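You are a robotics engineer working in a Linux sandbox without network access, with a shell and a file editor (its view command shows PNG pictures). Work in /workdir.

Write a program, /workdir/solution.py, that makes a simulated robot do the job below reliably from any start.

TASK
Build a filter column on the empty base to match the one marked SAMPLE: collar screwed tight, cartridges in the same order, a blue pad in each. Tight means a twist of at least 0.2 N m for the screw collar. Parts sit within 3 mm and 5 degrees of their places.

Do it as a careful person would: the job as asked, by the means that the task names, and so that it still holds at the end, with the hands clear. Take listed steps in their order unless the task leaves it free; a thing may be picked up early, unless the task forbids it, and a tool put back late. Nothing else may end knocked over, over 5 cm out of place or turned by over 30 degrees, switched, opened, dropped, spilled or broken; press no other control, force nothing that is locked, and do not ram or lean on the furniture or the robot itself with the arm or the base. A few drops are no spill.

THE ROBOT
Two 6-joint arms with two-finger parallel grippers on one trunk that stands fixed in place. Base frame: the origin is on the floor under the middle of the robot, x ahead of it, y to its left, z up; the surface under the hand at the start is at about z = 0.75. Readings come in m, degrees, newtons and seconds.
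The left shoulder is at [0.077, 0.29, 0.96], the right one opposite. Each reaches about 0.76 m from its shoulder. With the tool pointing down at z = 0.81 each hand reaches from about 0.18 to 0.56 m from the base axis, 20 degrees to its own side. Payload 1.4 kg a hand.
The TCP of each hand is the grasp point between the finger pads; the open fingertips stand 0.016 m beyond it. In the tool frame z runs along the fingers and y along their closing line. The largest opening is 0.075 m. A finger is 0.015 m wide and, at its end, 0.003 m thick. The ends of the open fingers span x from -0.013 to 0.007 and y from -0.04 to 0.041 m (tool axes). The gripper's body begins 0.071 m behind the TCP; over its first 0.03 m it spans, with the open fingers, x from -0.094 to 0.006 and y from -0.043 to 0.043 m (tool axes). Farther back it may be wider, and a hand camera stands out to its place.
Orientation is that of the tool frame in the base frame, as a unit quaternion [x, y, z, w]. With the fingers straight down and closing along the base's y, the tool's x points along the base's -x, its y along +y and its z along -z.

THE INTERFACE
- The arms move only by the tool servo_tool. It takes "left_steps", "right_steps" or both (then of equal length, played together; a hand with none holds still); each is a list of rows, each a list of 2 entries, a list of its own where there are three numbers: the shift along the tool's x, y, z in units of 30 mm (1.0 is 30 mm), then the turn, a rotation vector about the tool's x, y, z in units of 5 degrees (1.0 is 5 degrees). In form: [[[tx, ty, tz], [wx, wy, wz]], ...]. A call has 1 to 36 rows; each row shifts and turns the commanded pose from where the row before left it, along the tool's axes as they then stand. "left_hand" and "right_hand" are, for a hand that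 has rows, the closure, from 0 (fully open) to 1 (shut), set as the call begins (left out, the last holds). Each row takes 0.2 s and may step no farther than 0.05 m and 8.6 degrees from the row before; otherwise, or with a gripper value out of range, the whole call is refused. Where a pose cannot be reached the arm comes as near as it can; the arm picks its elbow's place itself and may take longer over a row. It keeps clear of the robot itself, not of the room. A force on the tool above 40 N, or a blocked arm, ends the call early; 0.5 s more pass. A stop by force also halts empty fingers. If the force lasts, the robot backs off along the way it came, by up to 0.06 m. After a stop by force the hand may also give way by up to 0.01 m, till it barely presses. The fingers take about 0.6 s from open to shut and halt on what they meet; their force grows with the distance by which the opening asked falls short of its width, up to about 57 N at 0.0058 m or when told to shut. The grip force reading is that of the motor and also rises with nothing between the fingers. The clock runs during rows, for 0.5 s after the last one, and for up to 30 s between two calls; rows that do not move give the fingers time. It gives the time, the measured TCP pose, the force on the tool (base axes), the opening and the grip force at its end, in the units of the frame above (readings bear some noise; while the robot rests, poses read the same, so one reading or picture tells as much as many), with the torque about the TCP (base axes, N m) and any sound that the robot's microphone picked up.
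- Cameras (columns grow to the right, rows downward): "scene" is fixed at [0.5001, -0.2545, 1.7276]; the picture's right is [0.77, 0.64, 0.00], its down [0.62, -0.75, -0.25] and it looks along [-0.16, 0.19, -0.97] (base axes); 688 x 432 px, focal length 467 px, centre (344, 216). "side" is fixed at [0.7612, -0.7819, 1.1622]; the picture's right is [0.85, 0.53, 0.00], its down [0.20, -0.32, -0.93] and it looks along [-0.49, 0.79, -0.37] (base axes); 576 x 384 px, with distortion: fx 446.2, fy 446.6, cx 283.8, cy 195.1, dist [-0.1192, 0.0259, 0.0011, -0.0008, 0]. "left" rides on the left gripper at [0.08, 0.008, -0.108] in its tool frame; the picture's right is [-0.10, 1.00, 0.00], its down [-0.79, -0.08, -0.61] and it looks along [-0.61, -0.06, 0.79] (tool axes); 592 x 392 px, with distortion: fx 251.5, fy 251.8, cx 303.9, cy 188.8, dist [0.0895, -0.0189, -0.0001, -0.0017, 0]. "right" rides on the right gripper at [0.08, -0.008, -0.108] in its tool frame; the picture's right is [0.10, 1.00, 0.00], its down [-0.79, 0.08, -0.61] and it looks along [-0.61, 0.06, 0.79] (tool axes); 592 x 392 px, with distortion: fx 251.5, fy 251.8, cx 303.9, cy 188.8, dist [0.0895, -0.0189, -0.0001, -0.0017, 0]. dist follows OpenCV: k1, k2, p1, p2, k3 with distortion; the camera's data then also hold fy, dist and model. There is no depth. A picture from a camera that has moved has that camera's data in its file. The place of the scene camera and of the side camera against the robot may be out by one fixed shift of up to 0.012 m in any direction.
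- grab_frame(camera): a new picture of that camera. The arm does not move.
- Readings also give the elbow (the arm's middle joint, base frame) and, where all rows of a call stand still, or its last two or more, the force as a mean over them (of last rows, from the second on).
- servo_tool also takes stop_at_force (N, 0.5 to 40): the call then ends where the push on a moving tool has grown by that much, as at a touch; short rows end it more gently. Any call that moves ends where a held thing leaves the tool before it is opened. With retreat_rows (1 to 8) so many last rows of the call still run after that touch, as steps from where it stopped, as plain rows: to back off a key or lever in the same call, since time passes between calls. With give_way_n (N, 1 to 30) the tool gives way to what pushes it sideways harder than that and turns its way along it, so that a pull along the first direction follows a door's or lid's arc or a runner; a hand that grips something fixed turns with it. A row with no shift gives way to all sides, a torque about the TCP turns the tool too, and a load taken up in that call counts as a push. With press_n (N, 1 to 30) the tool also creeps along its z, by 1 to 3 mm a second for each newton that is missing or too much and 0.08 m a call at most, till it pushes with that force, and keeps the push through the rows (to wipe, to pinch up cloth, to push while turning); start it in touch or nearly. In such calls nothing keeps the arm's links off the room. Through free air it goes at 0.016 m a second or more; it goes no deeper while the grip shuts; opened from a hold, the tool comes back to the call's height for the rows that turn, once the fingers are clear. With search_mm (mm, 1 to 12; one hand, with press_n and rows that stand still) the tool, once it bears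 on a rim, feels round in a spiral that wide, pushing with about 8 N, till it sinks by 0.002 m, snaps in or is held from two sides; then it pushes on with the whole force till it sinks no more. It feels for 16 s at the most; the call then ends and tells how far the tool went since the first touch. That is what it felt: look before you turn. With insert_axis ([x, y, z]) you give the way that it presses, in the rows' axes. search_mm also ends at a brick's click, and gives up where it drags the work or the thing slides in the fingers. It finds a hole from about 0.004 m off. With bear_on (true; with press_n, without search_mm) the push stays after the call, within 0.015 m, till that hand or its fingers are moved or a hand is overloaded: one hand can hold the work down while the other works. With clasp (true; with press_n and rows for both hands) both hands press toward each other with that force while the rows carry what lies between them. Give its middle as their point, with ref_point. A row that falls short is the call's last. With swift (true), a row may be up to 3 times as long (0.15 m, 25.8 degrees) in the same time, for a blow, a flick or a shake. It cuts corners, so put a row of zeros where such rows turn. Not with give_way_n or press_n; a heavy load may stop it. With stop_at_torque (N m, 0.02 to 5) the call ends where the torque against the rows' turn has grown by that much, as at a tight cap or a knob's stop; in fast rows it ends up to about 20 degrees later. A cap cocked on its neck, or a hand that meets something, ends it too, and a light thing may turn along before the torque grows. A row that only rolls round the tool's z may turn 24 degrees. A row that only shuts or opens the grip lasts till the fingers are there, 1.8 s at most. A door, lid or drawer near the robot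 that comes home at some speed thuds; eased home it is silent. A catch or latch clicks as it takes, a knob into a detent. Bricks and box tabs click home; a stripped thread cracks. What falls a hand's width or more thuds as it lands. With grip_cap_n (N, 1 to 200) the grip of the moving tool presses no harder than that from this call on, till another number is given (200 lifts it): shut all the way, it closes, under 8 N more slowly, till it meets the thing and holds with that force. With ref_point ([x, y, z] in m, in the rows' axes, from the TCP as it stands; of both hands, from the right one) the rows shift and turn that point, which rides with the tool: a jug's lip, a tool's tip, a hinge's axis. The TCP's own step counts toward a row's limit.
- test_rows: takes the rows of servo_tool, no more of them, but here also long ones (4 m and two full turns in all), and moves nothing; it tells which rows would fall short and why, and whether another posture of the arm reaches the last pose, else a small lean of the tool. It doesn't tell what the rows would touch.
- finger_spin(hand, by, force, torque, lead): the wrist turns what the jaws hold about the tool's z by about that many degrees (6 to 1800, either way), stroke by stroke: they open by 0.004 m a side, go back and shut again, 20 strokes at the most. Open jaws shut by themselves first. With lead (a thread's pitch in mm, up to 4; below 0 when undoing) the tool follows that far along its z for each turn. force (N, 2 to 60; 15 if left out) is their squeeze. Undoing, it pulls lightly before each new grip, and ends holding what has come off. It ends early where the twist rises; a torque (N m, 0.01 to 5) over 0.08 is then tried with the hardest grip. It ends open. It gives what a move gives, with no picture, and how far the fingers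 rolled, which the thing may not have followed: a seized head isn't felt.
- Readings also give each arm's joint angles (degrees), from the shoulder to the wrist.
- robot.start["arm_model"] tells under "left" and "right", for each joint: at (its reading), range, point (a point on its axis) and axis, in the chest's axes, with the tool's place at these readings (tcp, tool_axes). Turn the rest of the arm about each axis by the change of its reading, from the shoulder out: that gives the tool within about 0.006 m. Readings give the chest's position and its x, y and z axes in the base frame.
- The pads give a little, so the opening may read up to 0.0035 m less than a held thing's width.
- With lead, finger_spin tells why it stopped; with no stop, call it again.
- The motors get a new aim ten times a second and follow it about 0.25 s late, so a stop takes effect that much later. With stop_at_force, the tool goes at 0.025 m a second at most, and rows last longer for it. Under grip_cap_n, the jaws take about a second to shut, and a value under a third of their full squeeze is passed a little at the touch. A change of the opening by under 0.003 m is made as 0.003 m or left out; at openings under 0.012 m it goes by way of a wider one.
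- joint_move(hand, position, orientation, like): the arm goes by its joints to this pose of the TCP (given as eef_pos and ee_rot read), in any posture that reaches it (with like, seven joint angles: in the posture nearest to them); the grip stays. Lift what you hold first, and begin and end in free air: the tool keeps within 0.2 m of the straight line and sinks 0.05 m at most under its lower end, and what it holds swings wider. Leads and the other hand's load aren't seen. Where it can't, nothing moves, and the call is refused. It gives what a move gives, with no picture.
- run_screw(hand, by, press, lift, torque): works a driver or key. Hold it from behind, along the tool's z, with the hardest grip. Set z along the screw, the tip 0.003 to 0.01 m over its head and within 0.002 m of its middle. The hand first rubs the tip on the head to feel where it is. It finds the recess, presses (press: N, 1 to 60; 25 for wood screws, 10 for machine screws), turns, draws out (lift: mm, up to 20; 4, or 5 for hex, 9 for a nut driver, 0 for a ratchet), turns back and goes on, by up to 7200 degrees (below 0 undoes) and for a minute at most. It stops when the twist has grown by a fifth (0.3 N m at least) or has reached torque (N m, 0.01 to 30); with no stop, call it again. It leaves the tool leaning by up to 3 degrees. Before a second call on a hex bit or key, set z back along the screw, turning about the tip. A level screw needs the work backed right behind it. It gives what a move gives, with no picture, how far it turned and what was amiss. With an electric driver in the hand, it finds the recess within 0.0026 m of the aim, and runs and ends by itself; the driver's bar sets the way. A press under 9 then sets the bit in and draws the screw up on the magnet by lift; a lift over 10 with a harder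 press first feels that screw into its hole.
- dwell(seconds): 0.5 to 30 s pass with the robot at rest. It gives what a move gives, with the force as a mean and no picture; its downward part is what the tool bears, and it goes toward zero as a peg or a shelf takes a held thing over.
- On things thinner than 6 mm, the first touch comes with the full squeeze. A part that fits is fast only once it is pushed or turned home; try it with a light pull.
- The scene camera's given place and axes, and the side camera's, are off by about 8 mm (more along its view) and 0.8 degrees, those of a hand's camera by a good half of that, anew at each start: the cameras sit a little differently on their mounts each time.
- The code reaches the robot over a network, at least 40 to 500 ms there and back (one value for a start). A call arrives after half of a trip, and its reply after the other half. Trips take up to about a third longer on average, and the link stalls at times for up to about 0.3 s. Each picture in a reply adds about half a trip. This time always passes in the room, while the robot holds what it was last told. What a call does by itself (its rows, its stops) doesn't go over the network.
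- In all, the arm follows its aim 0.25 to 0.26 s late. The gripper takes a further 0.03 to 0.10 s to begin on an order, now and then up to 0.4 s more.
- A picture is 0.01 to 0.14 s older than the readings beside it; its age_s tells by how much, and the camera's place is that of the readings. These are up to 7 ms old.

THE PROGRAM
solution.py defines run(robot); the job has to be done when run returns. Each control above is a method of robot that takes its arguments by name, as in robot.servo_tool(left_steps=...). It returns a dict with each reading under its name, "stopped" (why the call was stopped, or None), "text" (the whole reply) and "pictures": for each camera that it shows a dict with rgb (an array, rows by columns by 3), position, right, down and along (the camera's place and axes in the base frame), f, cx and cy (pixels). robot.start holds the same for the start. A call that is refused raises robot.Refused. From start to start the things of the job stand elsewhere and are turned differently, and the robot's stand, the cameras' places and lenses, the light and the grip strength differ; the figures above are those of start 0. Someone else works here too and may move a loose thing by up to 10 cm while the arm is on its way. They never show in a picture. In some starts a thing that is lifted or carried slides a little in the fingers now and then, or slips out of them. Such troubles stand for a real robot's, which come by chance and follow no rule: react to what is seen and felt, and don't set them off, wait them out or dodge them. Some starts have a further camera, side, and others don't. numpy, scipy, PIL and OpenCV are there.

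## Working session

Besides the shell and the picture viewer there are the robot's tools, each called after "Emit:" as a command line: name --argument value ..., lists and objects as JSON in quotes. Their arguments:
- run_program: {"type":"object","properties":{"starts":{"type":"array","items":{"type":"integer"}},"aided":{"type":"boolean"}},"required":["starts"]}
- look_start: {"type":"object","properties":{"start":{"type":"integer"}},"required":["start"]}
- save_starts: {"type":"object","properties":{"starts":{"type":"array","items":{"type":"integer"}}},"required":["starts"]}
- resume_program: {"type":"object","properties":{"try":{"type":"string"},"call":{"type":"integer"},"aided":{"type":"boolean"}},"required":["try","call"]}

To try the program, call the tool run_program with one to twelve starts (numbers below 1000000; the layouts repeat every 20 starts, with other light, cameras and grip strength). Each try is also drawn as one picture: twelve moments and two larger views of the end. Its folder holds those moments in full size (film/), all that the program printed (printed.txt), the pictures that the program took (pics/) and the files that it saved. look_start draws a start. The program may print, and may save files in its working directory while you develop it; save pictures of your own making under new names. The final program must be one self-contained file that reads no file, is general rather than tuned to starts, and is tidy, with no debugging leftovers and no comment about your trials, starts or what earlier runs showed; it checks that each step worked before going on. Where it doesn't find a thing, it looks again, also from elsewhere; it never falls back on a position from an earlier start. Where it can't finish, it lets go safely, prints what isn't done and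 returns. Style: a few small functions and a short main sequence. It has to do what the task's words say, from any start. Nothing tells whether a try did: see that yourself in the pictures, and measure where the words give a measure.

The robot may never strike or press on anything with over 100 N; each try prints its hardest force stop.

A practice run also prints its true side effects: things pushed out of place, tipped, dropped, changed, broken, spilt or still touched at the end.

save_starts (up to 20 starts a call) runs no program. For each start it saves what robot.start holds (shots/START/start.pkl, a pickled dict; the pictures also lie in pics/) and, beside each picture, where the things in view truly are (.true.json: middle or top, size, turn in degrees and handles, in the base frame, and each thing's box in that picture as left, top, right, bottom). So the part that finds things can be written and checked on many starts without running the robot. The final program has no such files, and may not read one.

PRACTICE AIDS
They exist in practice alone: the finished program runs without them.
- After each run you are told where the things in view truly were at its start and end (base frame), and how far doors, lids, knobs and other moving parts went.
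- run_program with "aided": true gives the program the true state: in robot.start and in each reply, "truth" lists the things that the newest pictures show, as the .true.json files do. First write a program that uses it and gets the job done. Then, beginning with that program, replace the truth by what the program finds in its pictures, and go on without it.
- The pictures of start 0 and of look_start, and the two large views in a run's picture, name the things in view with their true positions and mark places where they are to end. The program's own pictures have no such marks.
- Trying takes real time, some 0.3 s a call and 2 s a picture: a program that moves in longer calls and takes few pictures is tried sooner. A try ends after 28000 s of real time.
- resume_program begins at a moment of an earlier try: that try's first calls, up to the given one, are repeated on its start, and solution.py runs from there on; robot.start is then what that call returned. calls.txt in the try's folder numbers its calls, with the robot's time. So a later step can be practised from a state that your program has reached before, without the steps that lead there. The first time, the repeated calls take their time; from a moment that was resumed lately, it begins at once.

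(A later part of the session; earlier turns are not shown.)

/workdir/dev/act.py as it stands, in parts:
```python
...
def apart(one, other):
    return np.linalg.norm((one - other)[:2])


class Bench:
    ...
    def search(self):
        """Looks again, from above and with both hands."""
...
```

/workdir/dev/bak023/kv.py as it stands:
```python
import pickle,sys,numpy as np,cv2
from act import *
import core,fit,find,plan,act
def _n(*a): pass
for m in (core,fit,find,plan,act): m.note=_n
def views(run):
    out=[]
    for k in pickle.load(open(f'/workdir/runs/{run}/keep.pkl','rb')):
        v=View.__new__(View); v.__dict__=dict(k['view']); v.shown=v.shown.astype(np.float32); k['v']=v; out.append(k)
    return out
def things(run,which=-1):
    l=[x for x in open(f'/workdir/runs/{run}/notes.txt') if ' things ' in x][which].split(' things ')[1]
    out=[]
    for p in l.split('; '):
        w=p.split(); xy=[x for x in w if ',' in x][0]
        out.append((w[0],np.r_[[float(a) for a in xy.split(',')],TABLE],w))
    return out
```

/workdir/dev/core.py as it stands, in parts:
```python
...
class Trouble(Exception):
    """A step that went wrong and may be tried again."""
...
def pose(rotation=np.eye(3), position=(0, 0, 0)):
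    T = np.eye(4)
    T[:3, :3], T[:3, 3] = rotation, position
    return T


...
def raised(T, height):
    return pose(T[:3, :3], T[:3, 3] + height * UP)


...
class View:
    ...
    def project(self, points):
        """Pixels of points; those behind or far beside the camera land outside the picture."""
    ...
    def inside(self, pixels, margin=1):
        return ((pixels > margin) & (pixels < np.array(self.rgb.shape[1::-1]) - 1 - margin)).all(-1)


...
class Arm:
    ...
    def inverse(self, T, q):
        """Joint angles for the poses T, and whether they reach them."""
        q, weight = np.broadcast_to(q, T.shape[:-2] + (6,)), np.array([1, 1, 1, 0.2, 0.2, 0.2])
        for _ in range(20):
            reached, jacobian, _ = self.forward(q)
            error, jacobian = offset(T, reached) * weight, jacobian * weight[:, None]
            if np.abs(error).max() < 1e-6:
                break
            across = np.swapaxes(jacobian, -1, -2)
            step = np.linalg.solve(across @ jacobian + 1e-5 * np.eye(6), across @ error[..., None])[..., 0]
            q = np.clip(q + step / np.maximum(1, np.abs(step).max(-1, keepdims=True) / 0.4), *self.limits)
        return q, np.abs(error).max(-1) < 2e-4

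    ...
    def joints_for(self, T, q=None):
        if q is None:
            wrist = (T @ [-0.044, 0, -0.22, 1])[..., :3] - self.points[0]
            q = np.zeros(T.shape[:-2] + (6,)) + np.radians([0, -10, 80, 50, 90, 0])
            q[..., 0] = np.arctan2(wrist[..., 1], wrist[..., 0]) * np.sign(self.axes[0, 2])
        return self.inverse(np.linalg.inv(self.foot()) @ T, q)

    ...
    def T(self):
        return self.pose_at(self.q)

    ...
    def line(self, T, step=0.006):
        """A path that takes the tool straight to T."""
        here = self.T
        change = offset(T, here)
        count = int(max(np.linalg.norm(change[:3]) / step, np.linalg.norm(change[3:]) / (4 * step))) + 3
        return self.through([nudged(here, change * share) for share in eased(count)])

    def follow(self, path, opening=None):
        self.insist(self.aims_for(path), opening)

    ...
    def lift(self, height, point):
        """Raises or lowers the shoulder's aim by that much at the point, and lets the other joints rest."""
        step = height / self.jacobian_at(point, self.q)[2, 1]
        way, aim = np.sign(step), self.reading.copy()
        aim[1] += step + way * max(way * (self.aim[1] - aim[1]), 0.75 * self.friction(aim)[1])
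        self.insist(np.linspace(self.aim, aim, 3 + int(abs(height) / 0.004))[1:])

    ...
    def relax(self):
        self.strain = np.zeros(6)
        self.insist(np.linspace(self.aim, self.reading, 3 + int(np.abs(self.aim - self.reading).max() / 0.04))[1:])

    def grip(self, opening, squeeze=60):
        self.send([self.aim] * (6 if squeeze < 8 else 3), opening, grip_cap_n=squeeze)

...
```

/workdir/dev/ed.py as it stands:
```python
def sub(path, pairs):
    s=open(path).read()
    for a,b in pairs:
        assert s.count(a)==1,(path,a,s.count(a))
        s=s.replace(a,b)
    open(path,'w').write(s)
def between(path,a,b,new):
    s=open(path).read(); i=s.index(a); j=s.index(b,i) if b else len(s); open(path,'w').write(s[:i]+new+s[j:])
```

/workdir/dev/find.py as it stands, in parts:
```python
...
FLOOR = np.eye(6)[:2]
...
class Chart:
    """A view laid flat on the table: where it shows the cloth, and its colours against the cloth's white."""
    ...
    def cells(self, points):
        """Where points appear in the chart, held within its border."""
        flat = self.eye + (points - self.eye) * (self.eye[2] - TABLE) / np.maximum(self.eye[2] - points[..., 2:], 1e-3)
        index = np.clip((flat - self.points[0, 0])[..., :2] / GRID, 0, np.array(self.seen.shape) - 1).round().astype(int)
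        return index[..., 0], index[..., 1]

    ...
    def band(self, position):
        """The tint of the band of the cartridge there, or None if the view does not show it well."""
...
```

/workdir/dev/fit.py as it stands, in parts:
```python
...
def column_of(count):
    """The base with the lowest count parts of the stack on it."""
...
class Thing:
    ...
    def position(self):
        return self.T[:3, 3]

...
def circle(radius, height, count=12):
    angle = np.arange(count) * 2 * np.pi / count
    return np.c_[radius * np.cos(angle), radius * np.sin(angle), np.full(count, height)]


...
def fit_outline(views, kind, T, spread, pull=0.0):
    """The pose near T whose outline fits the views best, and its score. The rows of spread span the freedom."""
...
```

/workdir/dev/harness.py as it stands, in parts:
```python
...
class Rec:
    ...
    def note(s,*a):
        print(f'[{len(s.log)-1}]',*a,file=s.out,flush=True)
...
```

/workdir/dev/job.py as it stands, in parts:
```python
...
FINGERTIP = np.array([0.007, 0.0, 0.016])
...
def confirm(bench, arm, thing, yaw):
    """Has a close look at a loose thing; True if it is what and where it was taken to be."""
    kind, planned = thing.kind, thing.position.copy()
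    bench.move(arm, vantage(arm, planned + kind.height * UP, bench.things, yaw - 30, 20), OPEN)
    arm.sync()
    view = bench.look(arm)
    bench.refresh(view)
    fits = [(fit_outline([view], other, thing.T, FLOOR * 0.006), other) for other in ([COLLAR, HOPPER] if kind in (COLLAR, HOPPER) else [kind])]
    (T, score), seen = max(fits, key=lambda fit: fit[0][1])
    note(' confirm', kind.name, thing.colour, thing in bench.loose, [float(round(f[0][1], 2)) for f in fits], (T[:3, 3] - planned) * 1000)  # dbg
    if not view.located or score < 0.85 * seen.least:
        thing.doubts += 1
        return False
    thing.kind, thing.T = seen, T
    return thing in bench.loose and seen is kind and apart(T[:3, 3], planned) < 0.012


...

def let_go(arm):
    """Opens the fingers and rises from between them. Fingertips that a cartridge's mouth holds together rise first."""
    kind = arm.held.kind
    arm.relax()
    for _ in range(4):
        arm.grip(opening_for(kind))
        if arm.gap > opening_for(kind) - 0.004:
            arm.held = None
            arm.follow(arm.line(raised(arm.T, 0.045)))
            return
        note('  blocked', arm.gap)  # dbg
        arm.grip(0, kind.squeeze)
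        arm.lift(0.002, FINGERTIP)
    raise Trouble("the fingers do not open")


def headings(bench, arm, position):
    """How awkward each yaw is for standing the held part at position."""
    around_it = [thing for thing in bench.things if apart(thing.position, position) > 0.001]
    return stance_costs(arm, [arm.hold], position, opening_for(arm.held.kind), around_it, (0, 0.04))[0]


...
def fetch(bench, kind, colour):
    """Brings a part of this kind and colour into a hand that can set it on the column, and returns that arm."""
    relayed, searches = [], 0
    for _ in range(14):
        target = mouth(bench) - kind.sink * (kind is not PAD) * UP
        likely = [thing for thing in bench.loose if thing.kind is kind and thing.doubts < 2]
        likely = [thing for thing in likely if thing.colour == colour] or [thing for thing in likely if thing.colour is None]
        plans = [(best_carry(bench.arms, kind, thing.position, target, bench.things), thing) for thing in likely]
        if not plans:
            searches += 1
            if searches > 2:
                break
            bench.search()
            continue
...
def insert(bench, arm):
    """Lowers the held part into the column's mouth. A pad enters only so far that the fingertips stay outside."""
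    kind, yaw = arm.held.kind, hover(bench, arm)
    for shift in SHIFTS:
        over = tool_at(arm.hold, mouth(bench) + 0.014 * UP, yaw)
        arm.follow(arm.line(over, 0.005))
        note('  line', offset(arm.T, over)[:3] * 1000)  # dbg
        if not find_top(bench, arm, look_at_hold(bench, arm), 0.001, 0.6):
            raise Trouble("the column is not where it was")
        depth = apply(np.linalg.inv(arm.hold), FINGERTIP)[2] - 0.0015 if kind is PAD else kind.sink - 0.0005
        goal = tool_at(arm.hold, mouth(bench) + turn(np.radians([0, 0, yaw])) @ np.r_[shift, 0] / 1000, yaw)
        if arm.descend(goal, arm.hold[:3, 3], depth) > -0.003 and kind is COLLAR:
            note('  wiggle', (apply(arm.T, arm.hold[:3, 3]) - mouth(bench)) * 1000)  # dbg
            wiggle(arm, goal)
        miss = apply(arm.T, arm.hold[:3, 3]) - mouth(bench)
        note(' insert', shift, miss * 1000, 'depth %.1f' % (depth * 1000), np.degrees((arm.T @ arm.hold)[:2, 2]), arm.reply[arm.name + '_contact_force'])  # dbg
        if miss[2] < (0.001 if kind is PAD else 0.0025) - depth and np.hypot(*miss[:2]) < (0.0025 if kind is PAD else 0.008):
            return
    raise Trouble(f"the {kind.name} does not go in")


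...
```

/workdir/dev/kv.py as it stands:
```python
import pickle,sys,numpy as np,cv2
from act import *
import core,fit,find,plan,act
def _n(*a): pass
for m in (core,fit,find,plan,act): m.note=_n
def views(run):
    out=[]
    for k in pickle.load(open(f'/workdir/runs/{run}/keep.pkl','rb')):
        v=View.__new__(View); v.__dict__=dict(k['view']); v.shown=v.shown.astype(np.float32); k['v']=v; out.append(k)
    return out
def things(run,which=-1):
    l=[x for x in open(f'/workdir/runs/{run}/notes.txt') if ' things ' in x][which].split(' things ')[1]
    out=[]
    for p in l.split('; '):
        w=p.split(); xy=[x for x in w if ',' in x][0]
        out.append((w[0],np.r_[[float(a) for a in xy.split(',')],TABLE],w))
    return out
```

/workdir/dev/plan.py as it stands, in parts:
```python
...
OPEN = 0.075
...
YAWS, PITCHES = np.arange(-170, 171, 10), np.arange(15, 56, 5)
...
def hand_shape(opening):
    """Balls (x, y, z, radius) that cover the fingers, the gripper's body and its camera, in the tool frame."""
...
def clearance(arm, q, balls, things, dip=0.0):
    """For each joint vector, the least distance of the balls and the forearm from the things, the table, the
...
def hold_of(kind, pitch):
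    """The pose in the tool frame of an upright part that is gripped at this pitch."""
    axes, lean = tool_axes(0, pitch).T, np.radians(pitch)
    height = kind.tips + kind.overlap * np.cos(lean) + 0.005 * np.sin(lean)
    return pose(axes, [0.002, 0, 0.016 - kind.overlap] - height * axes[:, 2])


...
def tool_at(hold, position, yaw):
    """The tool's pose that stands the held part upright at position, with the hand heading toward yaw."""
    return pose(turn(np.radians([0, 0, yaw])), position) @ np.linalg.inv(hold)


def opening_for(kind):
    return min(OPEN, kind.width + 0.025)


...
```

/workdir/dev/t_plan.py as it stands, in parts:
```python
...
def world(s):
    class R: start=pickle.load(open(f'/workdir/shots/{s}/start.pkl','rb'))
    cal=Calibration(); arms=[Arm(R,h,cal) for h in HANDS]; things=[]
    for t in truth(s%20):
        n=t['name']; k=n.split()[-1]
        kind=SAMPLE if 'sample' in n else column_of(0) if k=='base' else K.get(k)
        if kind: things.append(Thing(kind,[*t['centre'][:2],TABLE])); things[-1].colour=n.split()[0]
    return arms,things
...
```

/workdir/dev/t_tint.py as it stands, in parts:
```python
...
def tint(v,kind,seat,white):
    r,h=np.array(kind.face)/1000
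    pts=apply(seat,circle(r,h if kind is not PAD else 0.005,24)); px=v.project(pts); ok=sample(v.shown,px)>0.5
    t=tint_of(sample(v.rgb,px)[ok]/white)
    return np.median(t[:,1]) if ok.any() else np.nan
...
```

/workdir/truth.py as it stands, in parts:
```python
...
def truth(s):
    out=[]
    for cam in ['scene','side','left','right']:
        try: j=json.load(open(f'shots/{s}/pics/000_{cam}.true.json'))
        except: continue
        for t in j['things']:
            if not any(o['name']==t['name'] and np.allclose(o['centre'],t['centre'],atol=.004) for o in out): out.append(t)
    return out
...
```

```bash
cd /workdir/dev; python3 - <<'E'
from ed import *
between('job.py','def let_go(','def headings','''def let_go(arm):
    """Opens the fingers, gently at first, and rises from between them. Fingertips that are caught in a cartridge's mouth rise first."""
    kind = arm.held.kind
    arm.relax()
    for _ in range(5):
        arm.grip(max(arm.gap + 0.0035, kind.width - 0.001), 2)
        if arm.gap > kind.width - 0.0025:
            arm.grip(opening_for(kind), 8)
            arm.held = None
            arm.follow(arm.line(raised(arm.T, 0.045)))
            return
        note('  blocked', arm.gap)  # dbg
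        arm.grip(0, kind.squeeze)
        arm.lift(0.002, FINGERTIP)
    raise Trouble("the fingers do not open")


''')
sub('job.py',[('FINGERTIP)[2] - 0.0015 if','FINGERTIP)[2] - 0.0025 if'),
('bench.things, yaw - 30, 20), OPEN)','bench.things, yaw + (-30, 30, 0, -60)[thing.doubts % 4], 20), OPEN)'),
('thing.T, FLOOR * 0.006), other)','thing.T, FLOOR * 0.012), other)'),
('score < 0.85 * seen.least:','score < (0.7 if thing.doubts else 0.85) * seen.least:'),
('thing.doubts < 2]','thing.doubts < 2 + searches]'),
('for _ in range(14):','for _ in range(20):')])
E
./mk.sh core.py fit.py find.py plan.py act.py harness.py job.py; python3 names.py ../solution.py
python3 - <<'E'
import glob,re,numpy as np
np.set_printoptions(precision=2,suppress=True,linewidth=170)
R={}
for f in sorted(glob.glob('/workdir/runs/02[34]_*/notes.txt')):
    kind=None
    for l in open(f):
        w=l.split()
        if ' fetch ' in l: kind=w[2]+(' '+w[3] if w[3]!='None' else '')
        m=re.search(r'confirm .*?\[([\d., ]+)\]',l)
        if m: R.setdefault(('confirm',kind),[]).append(max(float(x) for x in m[1].split(',')))
        if len(w)>2 and w[1]=='over': R.setdefault(('over',kind),[]).append(float(w[2]))
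        if len(w)>2 and w[1]=='top': R.setdefault(('top',w[2]),[]).append(float(w[3]))
        if len(w)>2 and w[1]=='sits': R.setdefault(('sits',w[2]),[]).append(float(w[3]))
        if len(w)>2 and w[1]=='stroke': R.setdefault(('stroke',''),[]).append(float(w[2]))
for k in sorted(R): print(k,len(R[k]),np.sort(R[k])[:9],np.median(R[k]))
E
```

```text
undefined set() unused ['run']
('confirm', 'cartridge black') 14 [0.4  0.41 0.45 0.9  0.9  0.96 1.01 1.04 1.05] 1.025
('confirm', 'cartridge green') 13 [1.19 1.26 1.27 1.3  1.32 1.36 1.37 1.41 1.42] 1.37
('confirm', 'cartridge white') 9 [0.82 0.86 0.97 0.98 0.99 1.03 1.13 1.19 1.25] 0.99
('confirm', 'cartridge yellow') 10 [1.1  1.15 1.2  1.23 1.35 1.37 1.39 1.39 1.41] 1.36
('confirm', 'collar') 12 [2.   2.12 2.17 2.23 2.26 2.26 2.32 2.35 2.36] 2.29
('confirm', 'cover') 13 [1.35 1.36 1.48 1.58 1.67 1.67 1.68 1.68 1.71] 1.68
('confirm', 'hopper') 9 [1.81 1.92 1.92 1.98 2.09 2.12 2.2  2.21 2.32] 2.09
('confirm', 'pad') 58 [0.57 0.66 1.62 1.85 1.88 1.94 1.95 1.97 2.  ] 2.175
('over', 'cartridge black') 11 [0.81 0.86 0.91 0.96 1.02 1.04 1.06 1.11 1.13] 1.04
('over', 'cartridge green') 13 [0.23 1.19 1.26 1.39 1.4  1.41 1.45 1.46 1.59] 1.45
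('over', 'cartridge white') 9 [0.85 1.03 1.04 1.04 1.06 1.08 1.11 1.2  1.53] 1.06
('over', 'cartridge yellow') 10 [1.33 1.39 1.46 1.53 1.55 1.57 1.58 1.7  1.82] 1.56
('over', 'collar') 12 [1.32 1.53 1.7  1.72 1.83 1.83 1.86 1.94 1.97] 1.8450000000000002
('over', 'cover') 13 [0.89 1.   1.09 1.12 1.12 1.16 1.17 1.18 1.18] 1.17
('over', 'hopper') 9 [1.9  1.95 1.99 1.99 2.02 2.05 2.14 2.17 2.18] 2.02
('over', 'pad') 56 [0.16 0.87 0.96 0.99 1.7  1.71 1.75 1.87 1.91] 2.1100000000000003
('sits', 'cartridge') 42 [0.85 0.9  0.92 0.92 0.99 1.02 1.06 1.08 1.09] 1.27
('sits', 'collar') 24 [1.6  1.68 1.78 1.81 1.86 1.87 1.89 1.92 1.95] 2.0
('sits', 'cover') 7 [1.83 1.95 1.99 2.   2.16 2.21 2.25] 2.0
('sits', 'hopper') 9 [1.98 2.   2.13 2.19 2.24 2.24 2.31 2.42 2.42] 2.24
('sits', 'pad') 74 [0.33 0.35 0.36 0.36 0.36 0.38 0.4  0.4  0.4 ] 1.505
('stroke', '') 77 [1.31 1.37 1.38 1.41 1.41 1.41 1.41 1.42 1.42] 1.63
('top', 'cartridge') 194 [0.37 0.38 0.38 0.38 0.39 0.39 0.39 0.41 0.42] 1.21
('top', 'collar') 25 [1.45 1.64 1.67 1.76 1.77 1.83 1.88 1.92 1.93] 2.05
('top', 'column') 24 [0.87 0.93 0.93 0.95 0.99 1.04 1.15 1.15 1.15] 1.18
('top', 'hopper') 26 [1.26 1.32 1.33 1.37 1.41 1.44 1.47 1.57 1.62] 1.84
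```

Emit:
run_program --starts '[46,49,50,51,53,56]'

```text
start 46: the program ran to its end; ended at 1392 s after 709 calls; force stops 0; side effects: none; picture: runs/026_start46/film.png
truly, at the start (base frame, m): column base middle [0.546, -0.052, 0.778], turned -3.0 degrees; quartz cartridge middle [0.379, -0.297, 0.772], turned -65.0 degrees; strainer pad middle [0.376, 0.32, 0.754], turned 32.0 degrees; carbon cartridge middle [0.475, -0.259, 0.772], turned 143.0 degrees; strainer pad middle [0.644, 0.106, 0.754], turned 175.0 degrees; porcelain cartridge middle [0.435, -0.162, 0.772], turned -9.0 degrees; strainer pad middle [0.376, 0.082, 0.754], turned 47.0 degrees; granite cartridge middle [0.527, -0.153, 0.772], turned -20.0 degrees; strainer pad middle [0.459, 0.16, 0.754], turned -15.0 degrees; filling hopper middle [0.559, 0.085, 0.769], turned 24.0 degrees; dust cover middle [0.368, -0.051, 0.762], turned -101.0 degrees; screw collar middle [0.455, 0.061, 0.761], turned -74.0 degrees; sample column middle [0.485, 0.282, 0.88], turned -82.0 degrees
truly, at the end (base frame, m): column base middle [0.546, -0.052, 0.778], turned -4.0 degrees; quartz cartridge middle [0.546, -0.053, 0.832], turned -35.0 degrees; strainer pad middle [0.546, -0.053, 0.912], turned 43.0 degrees; carbon cartridge middle [0.546, -0.053, 0.868], turned 154.0 degrees; strainer pad middle [0.546, -0.054, 0.948], turned 143.0 degrees; porcelain cartridge middle [0.547, -0.053, 0.904], turned 0.0 degrees; strainer pad middle [0.545, -0.053, 0.84], turned 34.0 degrees; granite cartridge middle [0.547, -0.054, 0.94], turned -30.0 degrees; strainer pad middle [0.546, -0.053, 0.876], turned -31.0 degrees; filling hopper middle [0.547, -0.053, 0.973], turned 14.0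 degrees; dust cover middle [0.547, -0.053, 0.997], turned -110.0 degrees; screw collar middle [0.546, -0.052, 0.807], turned 100.0 degrees; sample column middle [0.485, 0.282, 0.88], turned -82.0 degrees
truly, parts that move: lamp button slides from 0 (shut) to 3 (open) mm: -0 at the start, -0 to -0 on the way, -0 at the end; lamp head turns from 0 (shut) to 45 (open) degrees: -0 at the start, -0 to -0 on the way, -0 at the end
Mishap: the pad is not where it was.
The column is built.

start 49: the program ran to its end; ended at 1128 s after 623 calls; force stops 0; side effects: none; picture: runs/026_start49/film.png
truly, at the start (base frame, m): column base middle [0.485, -0.095, 0.778], turned -86.0 degrees; quartz cartridge middle [0.474, -0.336, 0.772], turned -105.0 degrees; strainer pad middle [0.344, 0.097, 0.754], turned -26.0 degrees; carbon cartridge middle [0.38, -0.309, 0.772], turned -68.0 degrees; strainer pad middle [0.345, 0.269, 0.754], turned -5.0 degrees; porcelain cartridge middle [0.484, -0.45, 0.772], turned 15.0 degrees; strainer pad middle [0.452, 0.001, 0.754], turned -7.0 degrees; granite cartridge middle [0.371, -0.186, 0.772], turned -76.0 degrees; strainer pad middle [0.33, 0.215, 0.754], turned -82.0 degrees; filling hopper middle [0.525, 0.054, 0.769], turned -68.0 degrees; dust cover middle [0.482, -0.223, 0.762], turned -42.0 degrees; screw collar middle [0.38, -0.001, 0.761], turned -100.0 degrees; sample column middle [0.487, 0.175, 0.88], turned -76.0 degrees
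truly, at the end (base frame, m): column base middle [0.485, -0.095, 0.778], turned -87.0 degrees; quartz cartridge middle [0.485, -0.095, 0.832], turned -75.0 degrees; strainer pad middle [0.486, -0.095, 0.84], turned -46.0 degrees; carbon cartridge middle [0.485, -0.095, 0.868], turned -39.0 degrees; strainer pad middle [0.485, -0.093, 0.948], turned -33.0 degrees; porcelain cartridge middle [0.485, -0.094, 0.904], turned 64.0 degrees; strainer pad middle [0.486, -0.095, 0.876], turned -49.0 degrees; granite cartridge middle [0.485, -0.094, 0.94], turned -66.0 degrees; strainer pad middle [0.486, -0.094, 0.912], turned -113.0 degrees; filling hopper middle [0.486, -0.093, 0.973], turned -67.0 degrees; dust cover middle [0.485, -0.093, 0.997], turned -23.0 degrees; screw collar middle [0.485, -0.095, 0.807], turned 72.0 degrees; sample column middle [0.487, 0.175, 0.88], turned -76.0 degrees; porcelain sand sachet middle [0.625, -0.39, 0.758]
truly, parts that move: lamp button slides from 0 (shut) to 3 (open) mm: -0 at the start, -0 to -0 on the way, -0 at the end; lamp head turns from 0 (shut) to 45 (open) degrees: -0 at the start, -0 to -0 on the way, -0 at the end
Mishap: the collar is not where it was.
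The column is built.

start 50: the program ran to its end; ended at 983 s after 602 calls; force stops 0; side effects: none; picture: runs/026_start50/film.png
truly, at the start (base frame, m): column base middle [0.499, -0.016, 0.778], turned -3.0 degrees; quartz cartridge middle [0.463, -0.2, 0.772], turned 178.0 degrees; strainer pad middle [0.369, 0.357, 0.754], turned 46.0 degrees; carbon cartridge middle [0.392, -0.175, 0.772], turned 51.0 degrees; strainer pad middle [0.364, -0.015, 0.754], turned 124.0 degrees; porcelain cartridge middle [0.375, -0.291, 0.772], turned 154.0 degrees; strainer pad middle [0.646, 0.073, 0.754], turned -60.0 degrees; granite cartridge middle [0.47, -0.301, 0.772], turned 29.0 degrees; strainer pad middle [0.446, 0.102, 0.754], turned 4.0 degrees; filling hopper middle [0.517, 0.101, 0.769], turned -88.0 degrees; dust cover middle [0.351, -0.096, 0.762], turned -179.0 degrees; screw collar middle [0.366, 0.089, 0.761], turned 33.0 degrees; sample column middle [0.47, 0.297, 0.88], turned -90.0 degrees
truly, at the end (base frame, m): column base middle [0.499, -0.016, 0.778], turned -3.0 degrees; quartz cartridge middle [0.499, -0.016, 0.832], turned -162.0 degrees; strainer pad middle [0.498, -0.016, 0.912], turned 16.0 degrees; carbon cartridge middle [0.498, -0.016, 0.868], turned 62.0 degrees; strainer pad middle [0.498, -0.017, 0.84], turned 113.0 degrees; porcelain cartridge middle [0.498, -0.016, 0.904], turned -176.0 degrees; strainer pad middle [0.496, -0.016, 0.948], turned -50.0 degrees; granite cartridge middle [0.497, -0.016, 0.94], turned 63.0 degrees; strainer pad middle [0.498, -0.015, 0.876], turned 3.0 degrees; filling hopper middle [0.497, -0.016, 0.973], turned -69.0 degrees; dust cover middle [0.496, -0.016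, 0.997], turned 172.0 degrees; screw collar middle [0.499, -0.016, 0.807], turned -160.0 degrees; sample column middle [0.47, 0.297, 0.88], turned -90.0 degrees
truly, parts that move: lamp button slides from 0 (shut) to 3 (open) mm: -0 at the start, -0 to -0 on the way, -0 at the end; lamp head turns from 0 (shut) to 45 (open) degrees: -0 at the start, -0 to -0 on the way, -0 at the end
The column is built.

start 51: the program ran to its end; ended at 1313 s after 671 calls; force stops 0; side effects: none; picture: runs/026_start51/film.png
truly, at the start (base frame, m): column base middle [0.55, -0.161, 0.778], turned -45.0 degrees; quartz cartridge middle [0.406, -0.35, 0.772], turned 81.0 degrees; strainer pad middle [0.623, -0.001, 0.754], turned 133.0 degrees; carbon cartridge middle [0.398, -0.136, 0.772], turned -118.0 degrees; strainer pad middle [0.394, 0.155, 0.754], turned 29.0 degrees; porcelain cartridge middle [0.467, -0.043, 0.772], turned -107.0 degrees; strainer pad middle [0.424, 0.078, 0.754], turned -24.0 degrees; granite cartridge middle [0.532, -0.336, 0.772], turned -53.0 degrees; strainer pad middle [0.51, 0.251, 0.754], turned -58.0 degrees; filling hopper middle [0.521, 0.049, 0.769], turned -99.0 degrees; dust cover middle [0.395, -0.271, 0.762], turned -167.0 degrees; screw collar middle [0.386, -0.021, 0.761], turned -13.0 degrees; sample column middle [0.545, 0.155, 0.88], turned -90.0 degrees
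truly, at the end (base frame, m): column base middle [0.547, -0.161, 0.778], turned -51.0 degrees; quartz cartridge middle [0.547, -0.161, 0.832], turned 111.0 degrees; strainer pad middle [0.545, -0.159, 0.912], turned 114.0 degrees; carbon cartridge middle [0.546, -0.16, 0.868], turned -136.0 degrees; strainer pad middle [0.546, -0.16, 0.876], turned -11.0 degrees; porcelain cartridge middle [0.546, -0.16, 0.904], turned -127.0 degrees; strainer pad middle [0.546, -0.161, 0.84], turned -66.0 degrees; granite cartridge middle [0.546, -0.159, 0.94], turned -37.0 degrees; strainer pad middle [0.545, -0.159, 0.948], turned -83.0 degrees; filling hopper middle [0.545, -0.159, 0.973], turned -140.0 degrees; dust cover middle [0.545, -0.159, 0.997], turned -147.0 degrees; screw collar middle [0.547, -0.161, 0.807], turned 164.0 degrees
truly, parts that move: lamp button slides from 0 (shut) to 3 (open) mm: -0 at the start, -0 to -0 on the way, -0 at the end; lamp head turns from 0 (shut) to 45 (open) degrees: -0 at the start, -0 to -0 on the way, -0 at the end
Mishap: the cartridge is not where it was.
The column is built.

start 53: the program ran to its end; ended at 1397 s after 699 calls; force stops 0; side effects: none; picture: runs/026_start53/film.png
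truly, at the start (base frame, m): column base middle [0.54, -0.172, 0.778], turned -91.0 degrees; quartz cartridge middle [0.555, -0.376, 0.772], turned 121.0 degrees; strainer pad middle [0.382, -0.112, 0.754], turned 3.0 degrees; carbon cartridge middle [0.419, -0.385, 0.772], turned -166.0 degrees; strainer pad middle [0.456, 0.21, 0.754], turned -17.0 degrees; porcelain cartridge middle [0.428, -0.302, 0.772], turned -94.0 degrees; strainer pad middle [0.391, 0.134, 0.754], turned -116.0 degrees; granite cartridge middle [0.506, -0.455, 0.772], turned -126.0 degrees; strainer pad middle [0.637, -0.145, 0.754], turned -85.0 degrees; filling hopper middle [0.533, -0.3, 0.769], turned 178.0 degrees; dust cover middle [0.423, -0.193, 0.762], turned -102.0 degrees; screw collar middle [0.475, -0.049, 0.761], turned -146.0 degrees; sample column middle [0.511, 0.088, 0.88], turned -93.0 degrees; porcelain sand sachet middle [0.675, -0.44, 0.758]
truly, at the end (base frame, m): column base middle [0.541, -0.173, 0.778], turned -93.0 degrees; quartz cartridge middle [0.541, -0.173, 0.832], turned -179.0 degrees; strainer pad middle [0.54, -0.174, 0.84], turned -3.0 degrees; carbon cartridge middle [0.541, -0.173, 0.868], turned -145.0 degrees; strainer pad middle [0.539, -0.173, 0.912], turned -37.0 degrees; porcelain cartridge middle [0.54, -0.173, 0.904], turned -74.0 degrees; strainer pad middle [0.541, -0.172, 0.876], turned -147.0 degrees; granite cartridge middle [0.54, -0.174, 0.94], turned -77.0 degrees; strainer pad middle [0.637, -0.145, 0.754], turned -85.0 degrees; filling hopper middle [0.533, -0.3, 0.769], turned 178.0 degrees; dust cover middle [0.423, -0.193, 0.762], turned -102.0 degrees; screw collar middle [0.541, -0.173, 0.807], turned 36.0 degrees
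truly, parts that move: lamp button slides from 0 (shut) to 3 (open) mm: -0 at the start, -0 to -0 on the way, -0 at the end
Mishap: the pad is not where it was.
Mishap: the right arm cannot reach there.
Mishap: the right arm cannot reach there.
Mishap: the right arm cannot reach there.
Mishap: the right arm cannot reach there.
Mishap: the right arm cannot reach there.
Mishap: the right arm cannot reach there.
Stopped, because there were too many mishaps. Not done: its pad, the hopper, the cover.

start 56: the program ran to its end; ended at 1015 s after 570 calls; force stops 0; side effects: none; picture: runs/026_start56/film.png
truly, at the start (base frame, m): column base middle [0.495, -0.158, 0.778], turned -69.0 degrees; quartz cartridge middle [0.511, -0.463, 0.772], turned -136.0 degrees; strainer pad middle [0.63, -0.079, 0.754], turned -86.0 degrees; carbon cartridge middle [0.543, -0.301, 0.772], turned 104.0 degrees; strainer pad middle [0.394, 0.069, 0.754], turned 48.0 degrees; porcelain cartridge middle [0.452, -0.039, 0.772], turned -31.0 degrees; strainer pad middle [0.65, -0.237, 0.754], turned 177.0 degrees; granite cartridge middle [0.469, -0.333, 0.772], turned 174.0 degrees; strainer pad middle [0.467, 0.041, 0.754], turned 93.0 degrees; filling hopper middle [0.525, -0.035, 0.769], turned -90.0 degrees; dust cover middle [0.362, -0.148, 0.762], turned 10.0 degrees; screw collar middle [0.374, -0.034, 0.761], turned 163.0 degrees; sample column middle [0.521, 0.151, 0.88], turned -78.0 degrees
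truly, at the end (base frame, m): column base middle [0.495, -0.159, 0.778], turned -71.0 degrees; quartz cartridge middle [0.495, -0.16, 0.832], turned -97.0 degrees; strainer pad middle [0.494, -0.161, 0.948], turned -64.0 degrees; carbon cartridge middle [0.494, -0.16, 0.868], turned 124.0 degrees; strainer pad middle [0.494, -0.16, 0.84], turned 18.0 degrees; porcelain cartridge middle [0.494, -0.16, 0.904], turned -31.0 degrees; strainer pad middle [0.495, -0.16, 0.912], turned -172.0 degrees; granite cartridge middle [0.495, -0.161, 0.94], turned -167.0 degrees; strainer pad middle [0.494, -0.16, 0.876], turned 54.0 degrees; filling hopper middle [0.495, -0.16, 0.973], turned -100.0 degrees; dust cover middle [0.496, -0.16, 0.997], turned 0.0 degrees; screw collar middle [0.495, -0.159, 0.807], turned -13.0 degrees
truly, parts that move: lamp button slides from 0 (shut) to 3 (open) mm: -0 at the start, -0 to -0 on the way, -0 at the end; lamp head turns from 0 (shut) to 45 (open) degrees: -0 at the start, -0 to -0 on the way, -0 at the end
The column is built.
```

```bash
cd /workdir/runs; grep -E 'fetch pad|TROUBLE|confirm pad| over' 026_start53/notes.txt | tail -18 | head -12 | cut -c1-120; for s in 46 49 51; do echo "== $s"; grep -vE '   d |band' 026_start$s/notes.txt | grep -B4 -A3 TROUBLE | cut -c1-135; done; grep -h blocked 026*/notes.txt; for s in 46 49 50 51 53 56; do grep -E ' turn ' 026_start$s/notes.txt | tail -7 | awk '{printf "%s/%s ", $3,$5}'; echo; done
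```

```text
[518] fetch pad None [ 0.64 -0.13  0.75] right cost inf yaw -170 pitch 15.0 True 872.8
[521]  confirm pad None True [1.78] [ 0.89 -1.76  0.  ]
[521] TROUBLE the right arm cannot reach there
[551] fetch pad None [ 0.64 -0.13  0.75] right cost inf yaw -170 pitch 15.0 True 945.2
[555]  confirm pad None True [1.76] [ 0.07 -0.    0.  ]
[555] TROUBLE the right arm cannot reach there
[585] fetch pad None [ 0.64 -0.13  0.75] right cost inf yaw -170 pitch 15.0 True 1045.8
[589]  confirm pad None True [1.73] [0.14 0.02 0.  ]
[589] TROUBLE the right arm cannot reach there
[619] fetch pad None [ 0.64 -0.13  0.75] right cost inf yaw -170 pitch 15.0 True 1145.2
[623]  confirm pad None True [1.8] [-0.39  0.15  0.  ]
[623] TROUBLE the right arm cannot reach there
== 46
[252] fetch pad None [0.37 0.09 0.75] right cost 0.9 yaw 50 pitch 30.0 False 436.5
[255]  confirm pad None True [2.01] [ 0.74 -0.3   0.  ]
[257]    refind True -0.3
[257]  over 0.23 [ 2.01 -1.85  0.  ] [-1.93 -3.66 -3.97]
[257] TROUBLE the pad is not where it was
[285] fetch pad None [0.45 0.07 0.75] right cost 0.9 yaw 40 pitch 30.0 False 510.5
[289]  confirm pad None True [1.94] [ 0.44 -1.34  0.  ]
[291]    refind True -1.5
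== 49
[26] fetch collar None [ 0.37 -0.    0.75] right cost 0.2 yaw 40 pitch 15.0 False 65.5
[30]  confirm collar None True [2.48, 0.83] [0.65 1.   0.  ]
[32]    refind True -0.5
[32]  over 0.23 [-3.62  1.24  0.  ] [2.24 1.52 0.3 ]
[32] TROUBLE the collar is not where it was
[60] fetch collar None [ 0.31 -0.02  0.75] right cost 0.2 yaw 50 pitch 15.0 False 178.3
[64]  confirm collar None True [2.23, 1.3] [-0.5   1.06  0.  ]
[66]    refind True 0.9
== 51
[413] fetch cartridge white [ 0.52 -0.35  0.75] right cost 0.7 yaw -10 pitch 30.0 False 725.8
[416]  confirm cartridge white True [1.05] [-3.85  1.17  0.  ]
[418]    refind True -0.7
[418]  over 0.38 [-3.21  1.39  0.  ] [-4.94  1.32 -4.8 ]
[418] TROUBLE the cartridge is not where it was
[450] fetch cartridge white [ 0.43 -0.37  0.75] right cost 0.7 yaw -10 pitch 30.0 False 802.6
[454]  confirm cartridge black True [1.19] [0.05 0.27 0.  ]
[454] fetch cartridge white [ 0.71 -0.32  0.75] right cost inf yaw -170 pitch 15.0 True 844.6
[383]   blocked 0.0321
[386]   blocked 0.0319
[506]   blocked 0.0316
[509]   blocked 0.0316
[512]   blocked 0.0319
70/0.00 60/0.12 56/0.14 52/0.16 48/0.24 44/0.29 40/0.39 
-10/0.01 -20/-0.01 70/-0.01 60/0.02 50/0.20 46/0.26 42/0.29 
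-10/-0.02 -20/0.00 70/0.03 60/0.06 50/0.22 46/0.25 42/0.31 
50/0.00 40/0.05 30/0.11 26/0.18 22/0.24 18/0.30 14/0.32 
60/0.03 50/0.02 40/0.16 36/0.23 32/0.28 28/0.24 24/0.35 
-20/-0.04 -30/-0.04 60/0.01 50/0.05 40/0.18 36/0.28 32/0.31 
```

```bash
cd /workdir/dev; grep -E 'band|fetch cartridge|confirm cart' ../runs/026_start51/notes.txt | tail -14 | cut -c1-100; cat > t_col.py <<'E'
import glob,re,numpy as np,sys,os
os.chdir('/workdir'); sys.path.append('/workdir'); from truth import truth
np.set_printoptions(precision=2,suppress=True,linewidth=170)
R={}
for f in sorted(glob.glob('/workdir/runs/02[2-9]_*/notes.txt')):
    s=int(f.split('start')[1].split('/')[0]); T=[(t['name'].split()[0],np.array(t['centre'][:2])) for t in truth(s%20) if 'cartridge' in t['name']]
    for l in open(f):
        m=re.search(r'\[(\d+)\]\s+band \[(.*?)\] \[(.*?)\] (\w+)',l)
        if not m: continue
        p=np.array(m[2].split(),float)[:2]; b=np.array(m[3].split(),float); n,c=min(T,key=lambda t:np.linalg.norm(t[1]-p))
        if np.linalg.norm(c-p)<0.03: R.setdefault(n,[]).append((*b,m[4],f.split('/')[3],m[1]))
want={'quartz':'green','carbon':'black','porcelain':'yellow','granite':'white'}
for n,v in R.items():
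    a=np.array([x[:3] for x in v]); print(n,len(v),'bright',np.percentile(a[:,0],[0,5,50,95,100]),'blue',np.percentile(a[:,1],[0,5,50,95,100]),'green',np.percentile(a[:,2],[0,5,50,95,100]))
    for x in v:
        if x[3]!=want[n]: print('   ',np.array(x[:3]),x[3:])
E
python3 t_col.py
```

```text
[439]    band [ 0.43 -0.37  0.75] [ 0.61 -0.    0.01] white
[450]    band [0.44 0.32 0.75] [ 0.62 -0.02  0.02] white
[450] fetch cartridge white [ 0.43 -0.37  0.75] right cost 0.7 yaw -10 pitch 30.0 False 802.6
[454]    band [ 0.43 -0.37  0.75] [ 0.32 -0.01  0.01] black
[454]  confirm cartridge black True [1.19] [0.05 0.27 0.  ]
[454] fetch cartridge white [ 0.71 -0.32  0.75] right cost inf yaw -170 pitch 15.0 True 844.6
[457]  confirm cartridge None True [0.47] [-16.41 -24.38   0.  ]
[457] fetch cartridge white [ 0.71 -0.28  0.75] right cost inf yaw -170 pitch 15.0 True 853.6
[460]  confirm cartridge None True [0.46] [ 4.93 12.27  0.  ]
[474]    band [ 0.43 -0.37  0.75] [ 0.61 -0.    0.01] white
[485]    band [0.44 0.32 0.75] [ 0.6  -0.02  0.02] white
[485] fetch cartridge white [ 0.43 -0.37  0.75] right cost 0.7 yaw -10 pitch 30.0 False 915.9
[489]    band [ 0.43 -0.37  0.75] [ 0.57 -0.    0.01] white
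[489]  confirm cartridge white True [1.2] [ 0.02 -0.06  0.  ]
granite 122 bright [0.36 0.44 0.59 0.73 0.84] blue [-0.03 -0.02 -0.    0.02  0.03] green [-0.01  0.    0.    0.01  0.01]
porcelain 164 bright [0.18 0.28 0.39 0.48 0.58] blue [-0.33 -0.31 -0.26 -0.18 -0.15] green [0.09 0.11 0.14 0.17 0.19]
    [ 0.34 -0.15  0.12] ('green', '023_start41', '22')
    [ 0.32 -0.15  0.09] ('black', '026_start46', '395')
    [ 0.35 -0.16  0.1 ] ('green', '026_start46', '423')
quartz 102 bright [0.2  0.23 0.29 0.44 0.55] blue [-0.02  0.01  0.03  0.06  0.07] green [0.09 0.13 0.29 0.36 0.38]
    [0.4  0.02 0.09] ('white', '024_start46', '17')
    [0.42 0.01 0.09] ('white', '024_start46', '24')
    [0.46 0.01 0.1 ] ('white', '026_start46', '24')
carbon 114 bright [0.1  0.13 0.18 0.26 0.29] blue [-0.03 -0.02  0.    0.02  0.03] green [-0.01 -0.01  0.    0.01  0.02]
```

```bash
cd /workdir/dev; cat > t_col2.py <<'E'
from kv import *
import glob,re,os
os.chdir('/workdir'); sys.path.append('/workdir'); from truth import truth
np.set_printoptions(precision=2,suppress=True,linewidth=170)
R={}
for f in sorted(glob.glob('/workdir/runs/02[3-9]_*/notes.txt')):
    run=f.split('/')[3]; s=int(run.split('start')[1]); T=[(t['name'].split()[0],np.array(t['centre'][:2])) for t in truth(s%20) if 'cartridge' in t['name']]
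    V=[k for k in views(run) if k['hand']]; seen=set()
    for l in open(f):
        m=re.search(r'\[(\d+)\]\s+band \[(.*?)\] \[(.*?)\] (black|white)',l)
        if not m: continue
        p=np.array(m[2].split(),float); n,c=min(T,key=lambda t:np.linalg.norm(t[1]-p[:2]))
        if run=='026_start51' and apart(p,np.array([.43,-.37,0]))<.02: n,c='granite',p[:2]
        if np.linalg.norm(c-p[:2])>0.03 or n not in('granite','carbon'): continue
        for k in V:
            if not int(m[1])-14<=k['call']<=int(m[1]) or (k['call'],n) in seen or k['held'] or not k['v'].located: continue
            v=k['v']
            if np.linalg.norm(v.T[:3,3]-p)>.34 or not v.inside(v.project(p[None]),10).all(): continue
            seen.add((k['call'],n)); P,sc=fit_outline([v],CARTRIDGE,pose(position=p),FLOOR*.004); ch=Chart(v); b=ch.band(P[:3,3])
            if b is None or sc<.6: continue
            fill=np.median(ch.tint[ch.cells(P[:3,3]+circle(0.006,0.026))][:,0])
            e=v.T[:3,3]-P[:3,3]
            R.setdefault(n,[]).append((b[0],fill,np.degrees(np.arctan2(e[2],np.hypot(*e[:2]))),np.linalg.norm(e)))
for n,v in R.items():
    a=np.array(v); print(n,len(a),'band',np.percentile(a[:,0],[0,5,50,95,100]),'fill',np.percentile(a[:,1],[0,5,50,95,100]),'mean',np.percentile(a[:,:2].mean(1),[0,5,50,95,100]))
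    print(a[np.argsort(a[:,:2].min(1)*(1 if n=='granite' else -1))[:4]])
E
time python3 t_col2.py; grep -h '] sample' ../runs/02[3-6]*/notes.txt | sed 's/array//g' | cut -c1-130
```

```text
carbon 62 band [0.14 0.14 0.16 0.26 0.32] fill [0.17 0.17 0.21 0.33 0.37] mean [0.15 0.17 0.2  0.26 0.29]
[[ 0.29  0.29 48.14  0.27]
 [ 0.24  0.26 50.03  0.32]
 [ 0.25  0.24 58.21  0.24]
 [ 0.26  0.24 59.89  0.28]]
granite 84 band [0.41 0.44 0.6  0.74 0.84] fill [0.73 0.84 0.91 0.99 1.04] mean [0.62 0.65 0.76 0.84 0.94]
[[ 0.41  0.88 42.28  0.3 ]
 [ 0.42  0.88 41.95  0.3 ]
 [ 0.43  0.81 35.39  0.33]
 [ 0.43  0.95 49.97  0.27]]
[24] sample [([0.51, 0.14, 0.19], dtype=float32), ([0.48, 0.04, 0.01], dtype=float32), ([ 0.56, -0.26,  0.16], dtype=float32), ([ 
[28] sample [([0.37, 0.11, 0.24], dtype=float32), ([0.28, 0.03, 0.  ], dtype=float32), ([ 0.47, -0.3 ,  0.17], dtype=float32), ([ 
[26] sample [([0.37, 0.13, 0.19], dtype=float32), ([0.3 , 0.02, 0.  ], dtype=float32), ([ 0.48, -0.27,  0.16], dtype=float32), ([ 
[28] sample [([0.34, 0.11, 0.22], dtype=float32), ([0.32, 0.  , 0.01], dtype=float32), ([ 0.42, -0.3 ,  0.16], dtype=float32), ([ 
[26] sample [([0.49, 0.13, 0.2 ], dtype=float32), ([0.47, 0.03, 0.01], dtype=float32), ([ 0.48, -0.29,  0.17], dtype=float32), ([ 
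[31] sample [([0.44, 0.13, 0.2 ], dtype=float32), ([0.43, 0.04, 0.  ], dtype=float32), ([ 0.48, -0.28,  0.17], dtype=float32), ([ 
[31] sample [([0.34, 0.13, 0.17], dtype=float32), ([ 0.35,  0.05, -0.01], dtype=float32), ([ 0.46, -0.28,  0.15], dtype=float32), 
[31] sample [([0.34, 0.11, 0.22], dtype=float32), ([0.31, 0.01, 0.01], dtype=float32), ([ 0.47, -0.3 ,  0.16], dtype=float32), ([ 
[26] sample [([0.4 , 0.14, 0.19], dtype=float32), ([0.39, 0.02, 0.  ], dtype=float32), ([ 0.49, -0.29,  0.16], dtype=float32), ([ 
[31] sample [([0.32, 0.11, 0.21], dtype=float32), ([0.32, 0.02, 0.  ], dtype=float32), ([ 0.46, -0.3 ,  0.17], dtype=float32), ([ 
[31] sample [([0.55, 0.14, 0.3 ], dtype=float32), ([0.39, 0.03, 0.01], dtype=float32), ([ 0.46, -0.3 ,  0.19], dtype=float32), ([ 
[26] sample [([0.37, 0.13, 0.18], dtype=float32), ([0.33, 0.02, 0.01], dtype=float32), ([ 0.48, -0.25,  0.15], dtype=float32), ([ 
[26] sample [([0.39, 0.14, 0.22], dtype=float32), ([0.4 , 0.02, 0.  ], dtype=float32), ([ 0.48, -0.29,  0.16], dtype=float32), ([ 
[26] sample [([0.36, 0.12, 0.25], dtype=float32), ([0.28, 0.04, 0.  ], dtype=float32), ([ 0.49, -0.28,  0.16], dtype=float32), ([ 
[26] sample [([0.41, 0.13, 0.2 ], dtype=float32), ([0.4 , 0.02, 0.01], dtype=float32), ([ 0.48, -0.28,  0.16], dtype=float32), ([ 
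[28] sample [([0.4 , 0.13, 0.19], dtype=float32), ([0.42, 0.03, 0.  ], dtype=float32), ([ 0.49, -0.27,  0.16], dtype=float32), ([ 
[29] sample [([0.57, 0.12, 0.34], dtype=float32), ([0.37, 0.01, 0.01], dtype=float32), ([ 0.45, -0.31,  0.17], dtype=float32), ([ 
[28] sample [([0.35, 0.12, 0.25], dtype=float32), ([0.23, 0.02, 0.  ], dtype=float32), ([ 0.48, -0.31,  0.18], dtype=float32), ([ 
real	0m36.154s
user	0m33.669s
sys	0m2.088s
```

```bash
cd /workdir/dev; grep -h '] sample' ../runs/02[3-6]*/notes.txt | sed 's/array//g; s/, dtype=float32//g' | awk -F'[][]' '{print $6, "|", $10+0, "|", $12}' | head -0; grep -h '] sample' ../runs/02[3-6]*/notes.txt | sed 's/array//g; s/, dtype=float32//g' | cut -c13-130 | awk -F'\\), \\(' '{print $2, $4}' | cut -c1-60 | paste - - ; cat > /tmp/t5.py <<'E'
import sys; sys.path.insert(0,'/workdir/dev')
from t_plan import *
np.set_printoptions(precision=3,suppress=True,linewidth=170)
arms,things=world(13); col=[t for t in things if t.colour=='column'][0]; col.kind=column_of(5)
pad=[t for t in things if t.kind is PAD and t.position[0]>.6][0]
others=[t for t in things if t.kind in (SAMPLE,col.kind,HOPPER,COVER)]
for arm in arms:
  out=[]
  for p in range(5,71,5):
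    T=np.array([tool_at(hold_of(PAD,p),pad.position,y) for y in YAWS]); q,ok=arm.joints_for(T)
    room=clearance(arm,q,hand_shape(.06),others,dip=.03)
    for y,qq,o,r in zip(YAWS,np.degrees(q),ok,room):
        if o and r>-0.01: out.append((r,p,y,qq.round()))
  out.sort(key=lambda x:-x[0]); print(arm.name,np.degrees(arm.limits).round())
  for o in out[:7]: print('  %.3f'%o[0],*o[1:])
E
python3 /tmp/t5.py
```

```text
[0.48, 0.04, 0.01] [ 0.76, -0.01,  0.01])] 1.148273879884004	[0.28, 0.03, 0.  ] [ 0.72, -0.01,  0.  ])] 1.088520856043013
[0.3 , 0.02, 0.  ] [ 0.67, -0.02,  0.01])] 1.170622401801578	[0.32, 0.  , 0.01] [ 0.59, -0.03,  0.01])] 1.120156520721361
[0.47, 0.03, 0.01] [ 0.7 , -0.02,  0.01])] 1.301496044682761	[0.43, 0.04, 0.  ] [ 0.63, -0.02,  0.01])] 1.170799742050040
[ 0.35,  0.05, -0.01] [ 0.65,  0.01, -0.01])] 1.087479678403	[0.31, 0.01, 0.01] [ 0.64, -0.04,  0.01])] 1.133275746483781
[0.39, 0.02, 0.  ] [ 0.65, -0.02,  0.01])] 1.082960576353941	[0.32, 0.02, 0.  ] [ 0.65, -0.01,  0.01])] 1.198861844840431
[0.39, 0.03, 0.01] [ 0.63, -0.01,  0.01])] 1.070149765274755	[0.33, 0.02, 0.01] [ 0.65, -0.03,  0.01])] 0.942685393140019
[0.4 , 0.02, 0.  ] [ 0.63, -0.03,  0.01])] 1.075857480985881	[0.28, 0.04, 0.  ] [ 0.69, -0.01,  0.01])] 0.885467385422792
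[0.4 , 0.02, 0.01] [ 0.58, -0.02,  0.01])] 1.137860159654559	[0.42, 0.03, 0.  ] [ 0.71, -0.01,  0.01])] 0.98857425209494 
[0.37, 0.01, 0.01] [ 0.59, -0.03,  0.01])] 1.160943119133546	[0.23, 0.02, 0.  ] [ 0.73, -0.02,  0.01])] 1.045119940165663
right [[-148.  -88.    2.  -88.    2. -118.]
 [ 173.  118.  175.   88.  178.  118.]]
  0.002 35 -30 [ 20.  74.  38.  44. 116.  44.]
  0.002 35 60 [ 10.  73.  38.  44.  64. -44.]
  -0.001 55 -50 [ 26.  84.  25.  53. 143.  67.]
  -0.001 55 80 [  4.  83.  25.  53.  37. -67.]
  -0.002 40 60 [  9.  69.  50.  33.  60. -43.]
  -0.003 40 -30 [ 21.  69.  50.  33. 120.  43.]
  -0.004 25 0 [16. 85. 14. 57. 97. 15.]
left [[-148.  -88.    2.  -88.    2. -118.]
 [ 173.  118.  175.   88.  178.  118.]]
```

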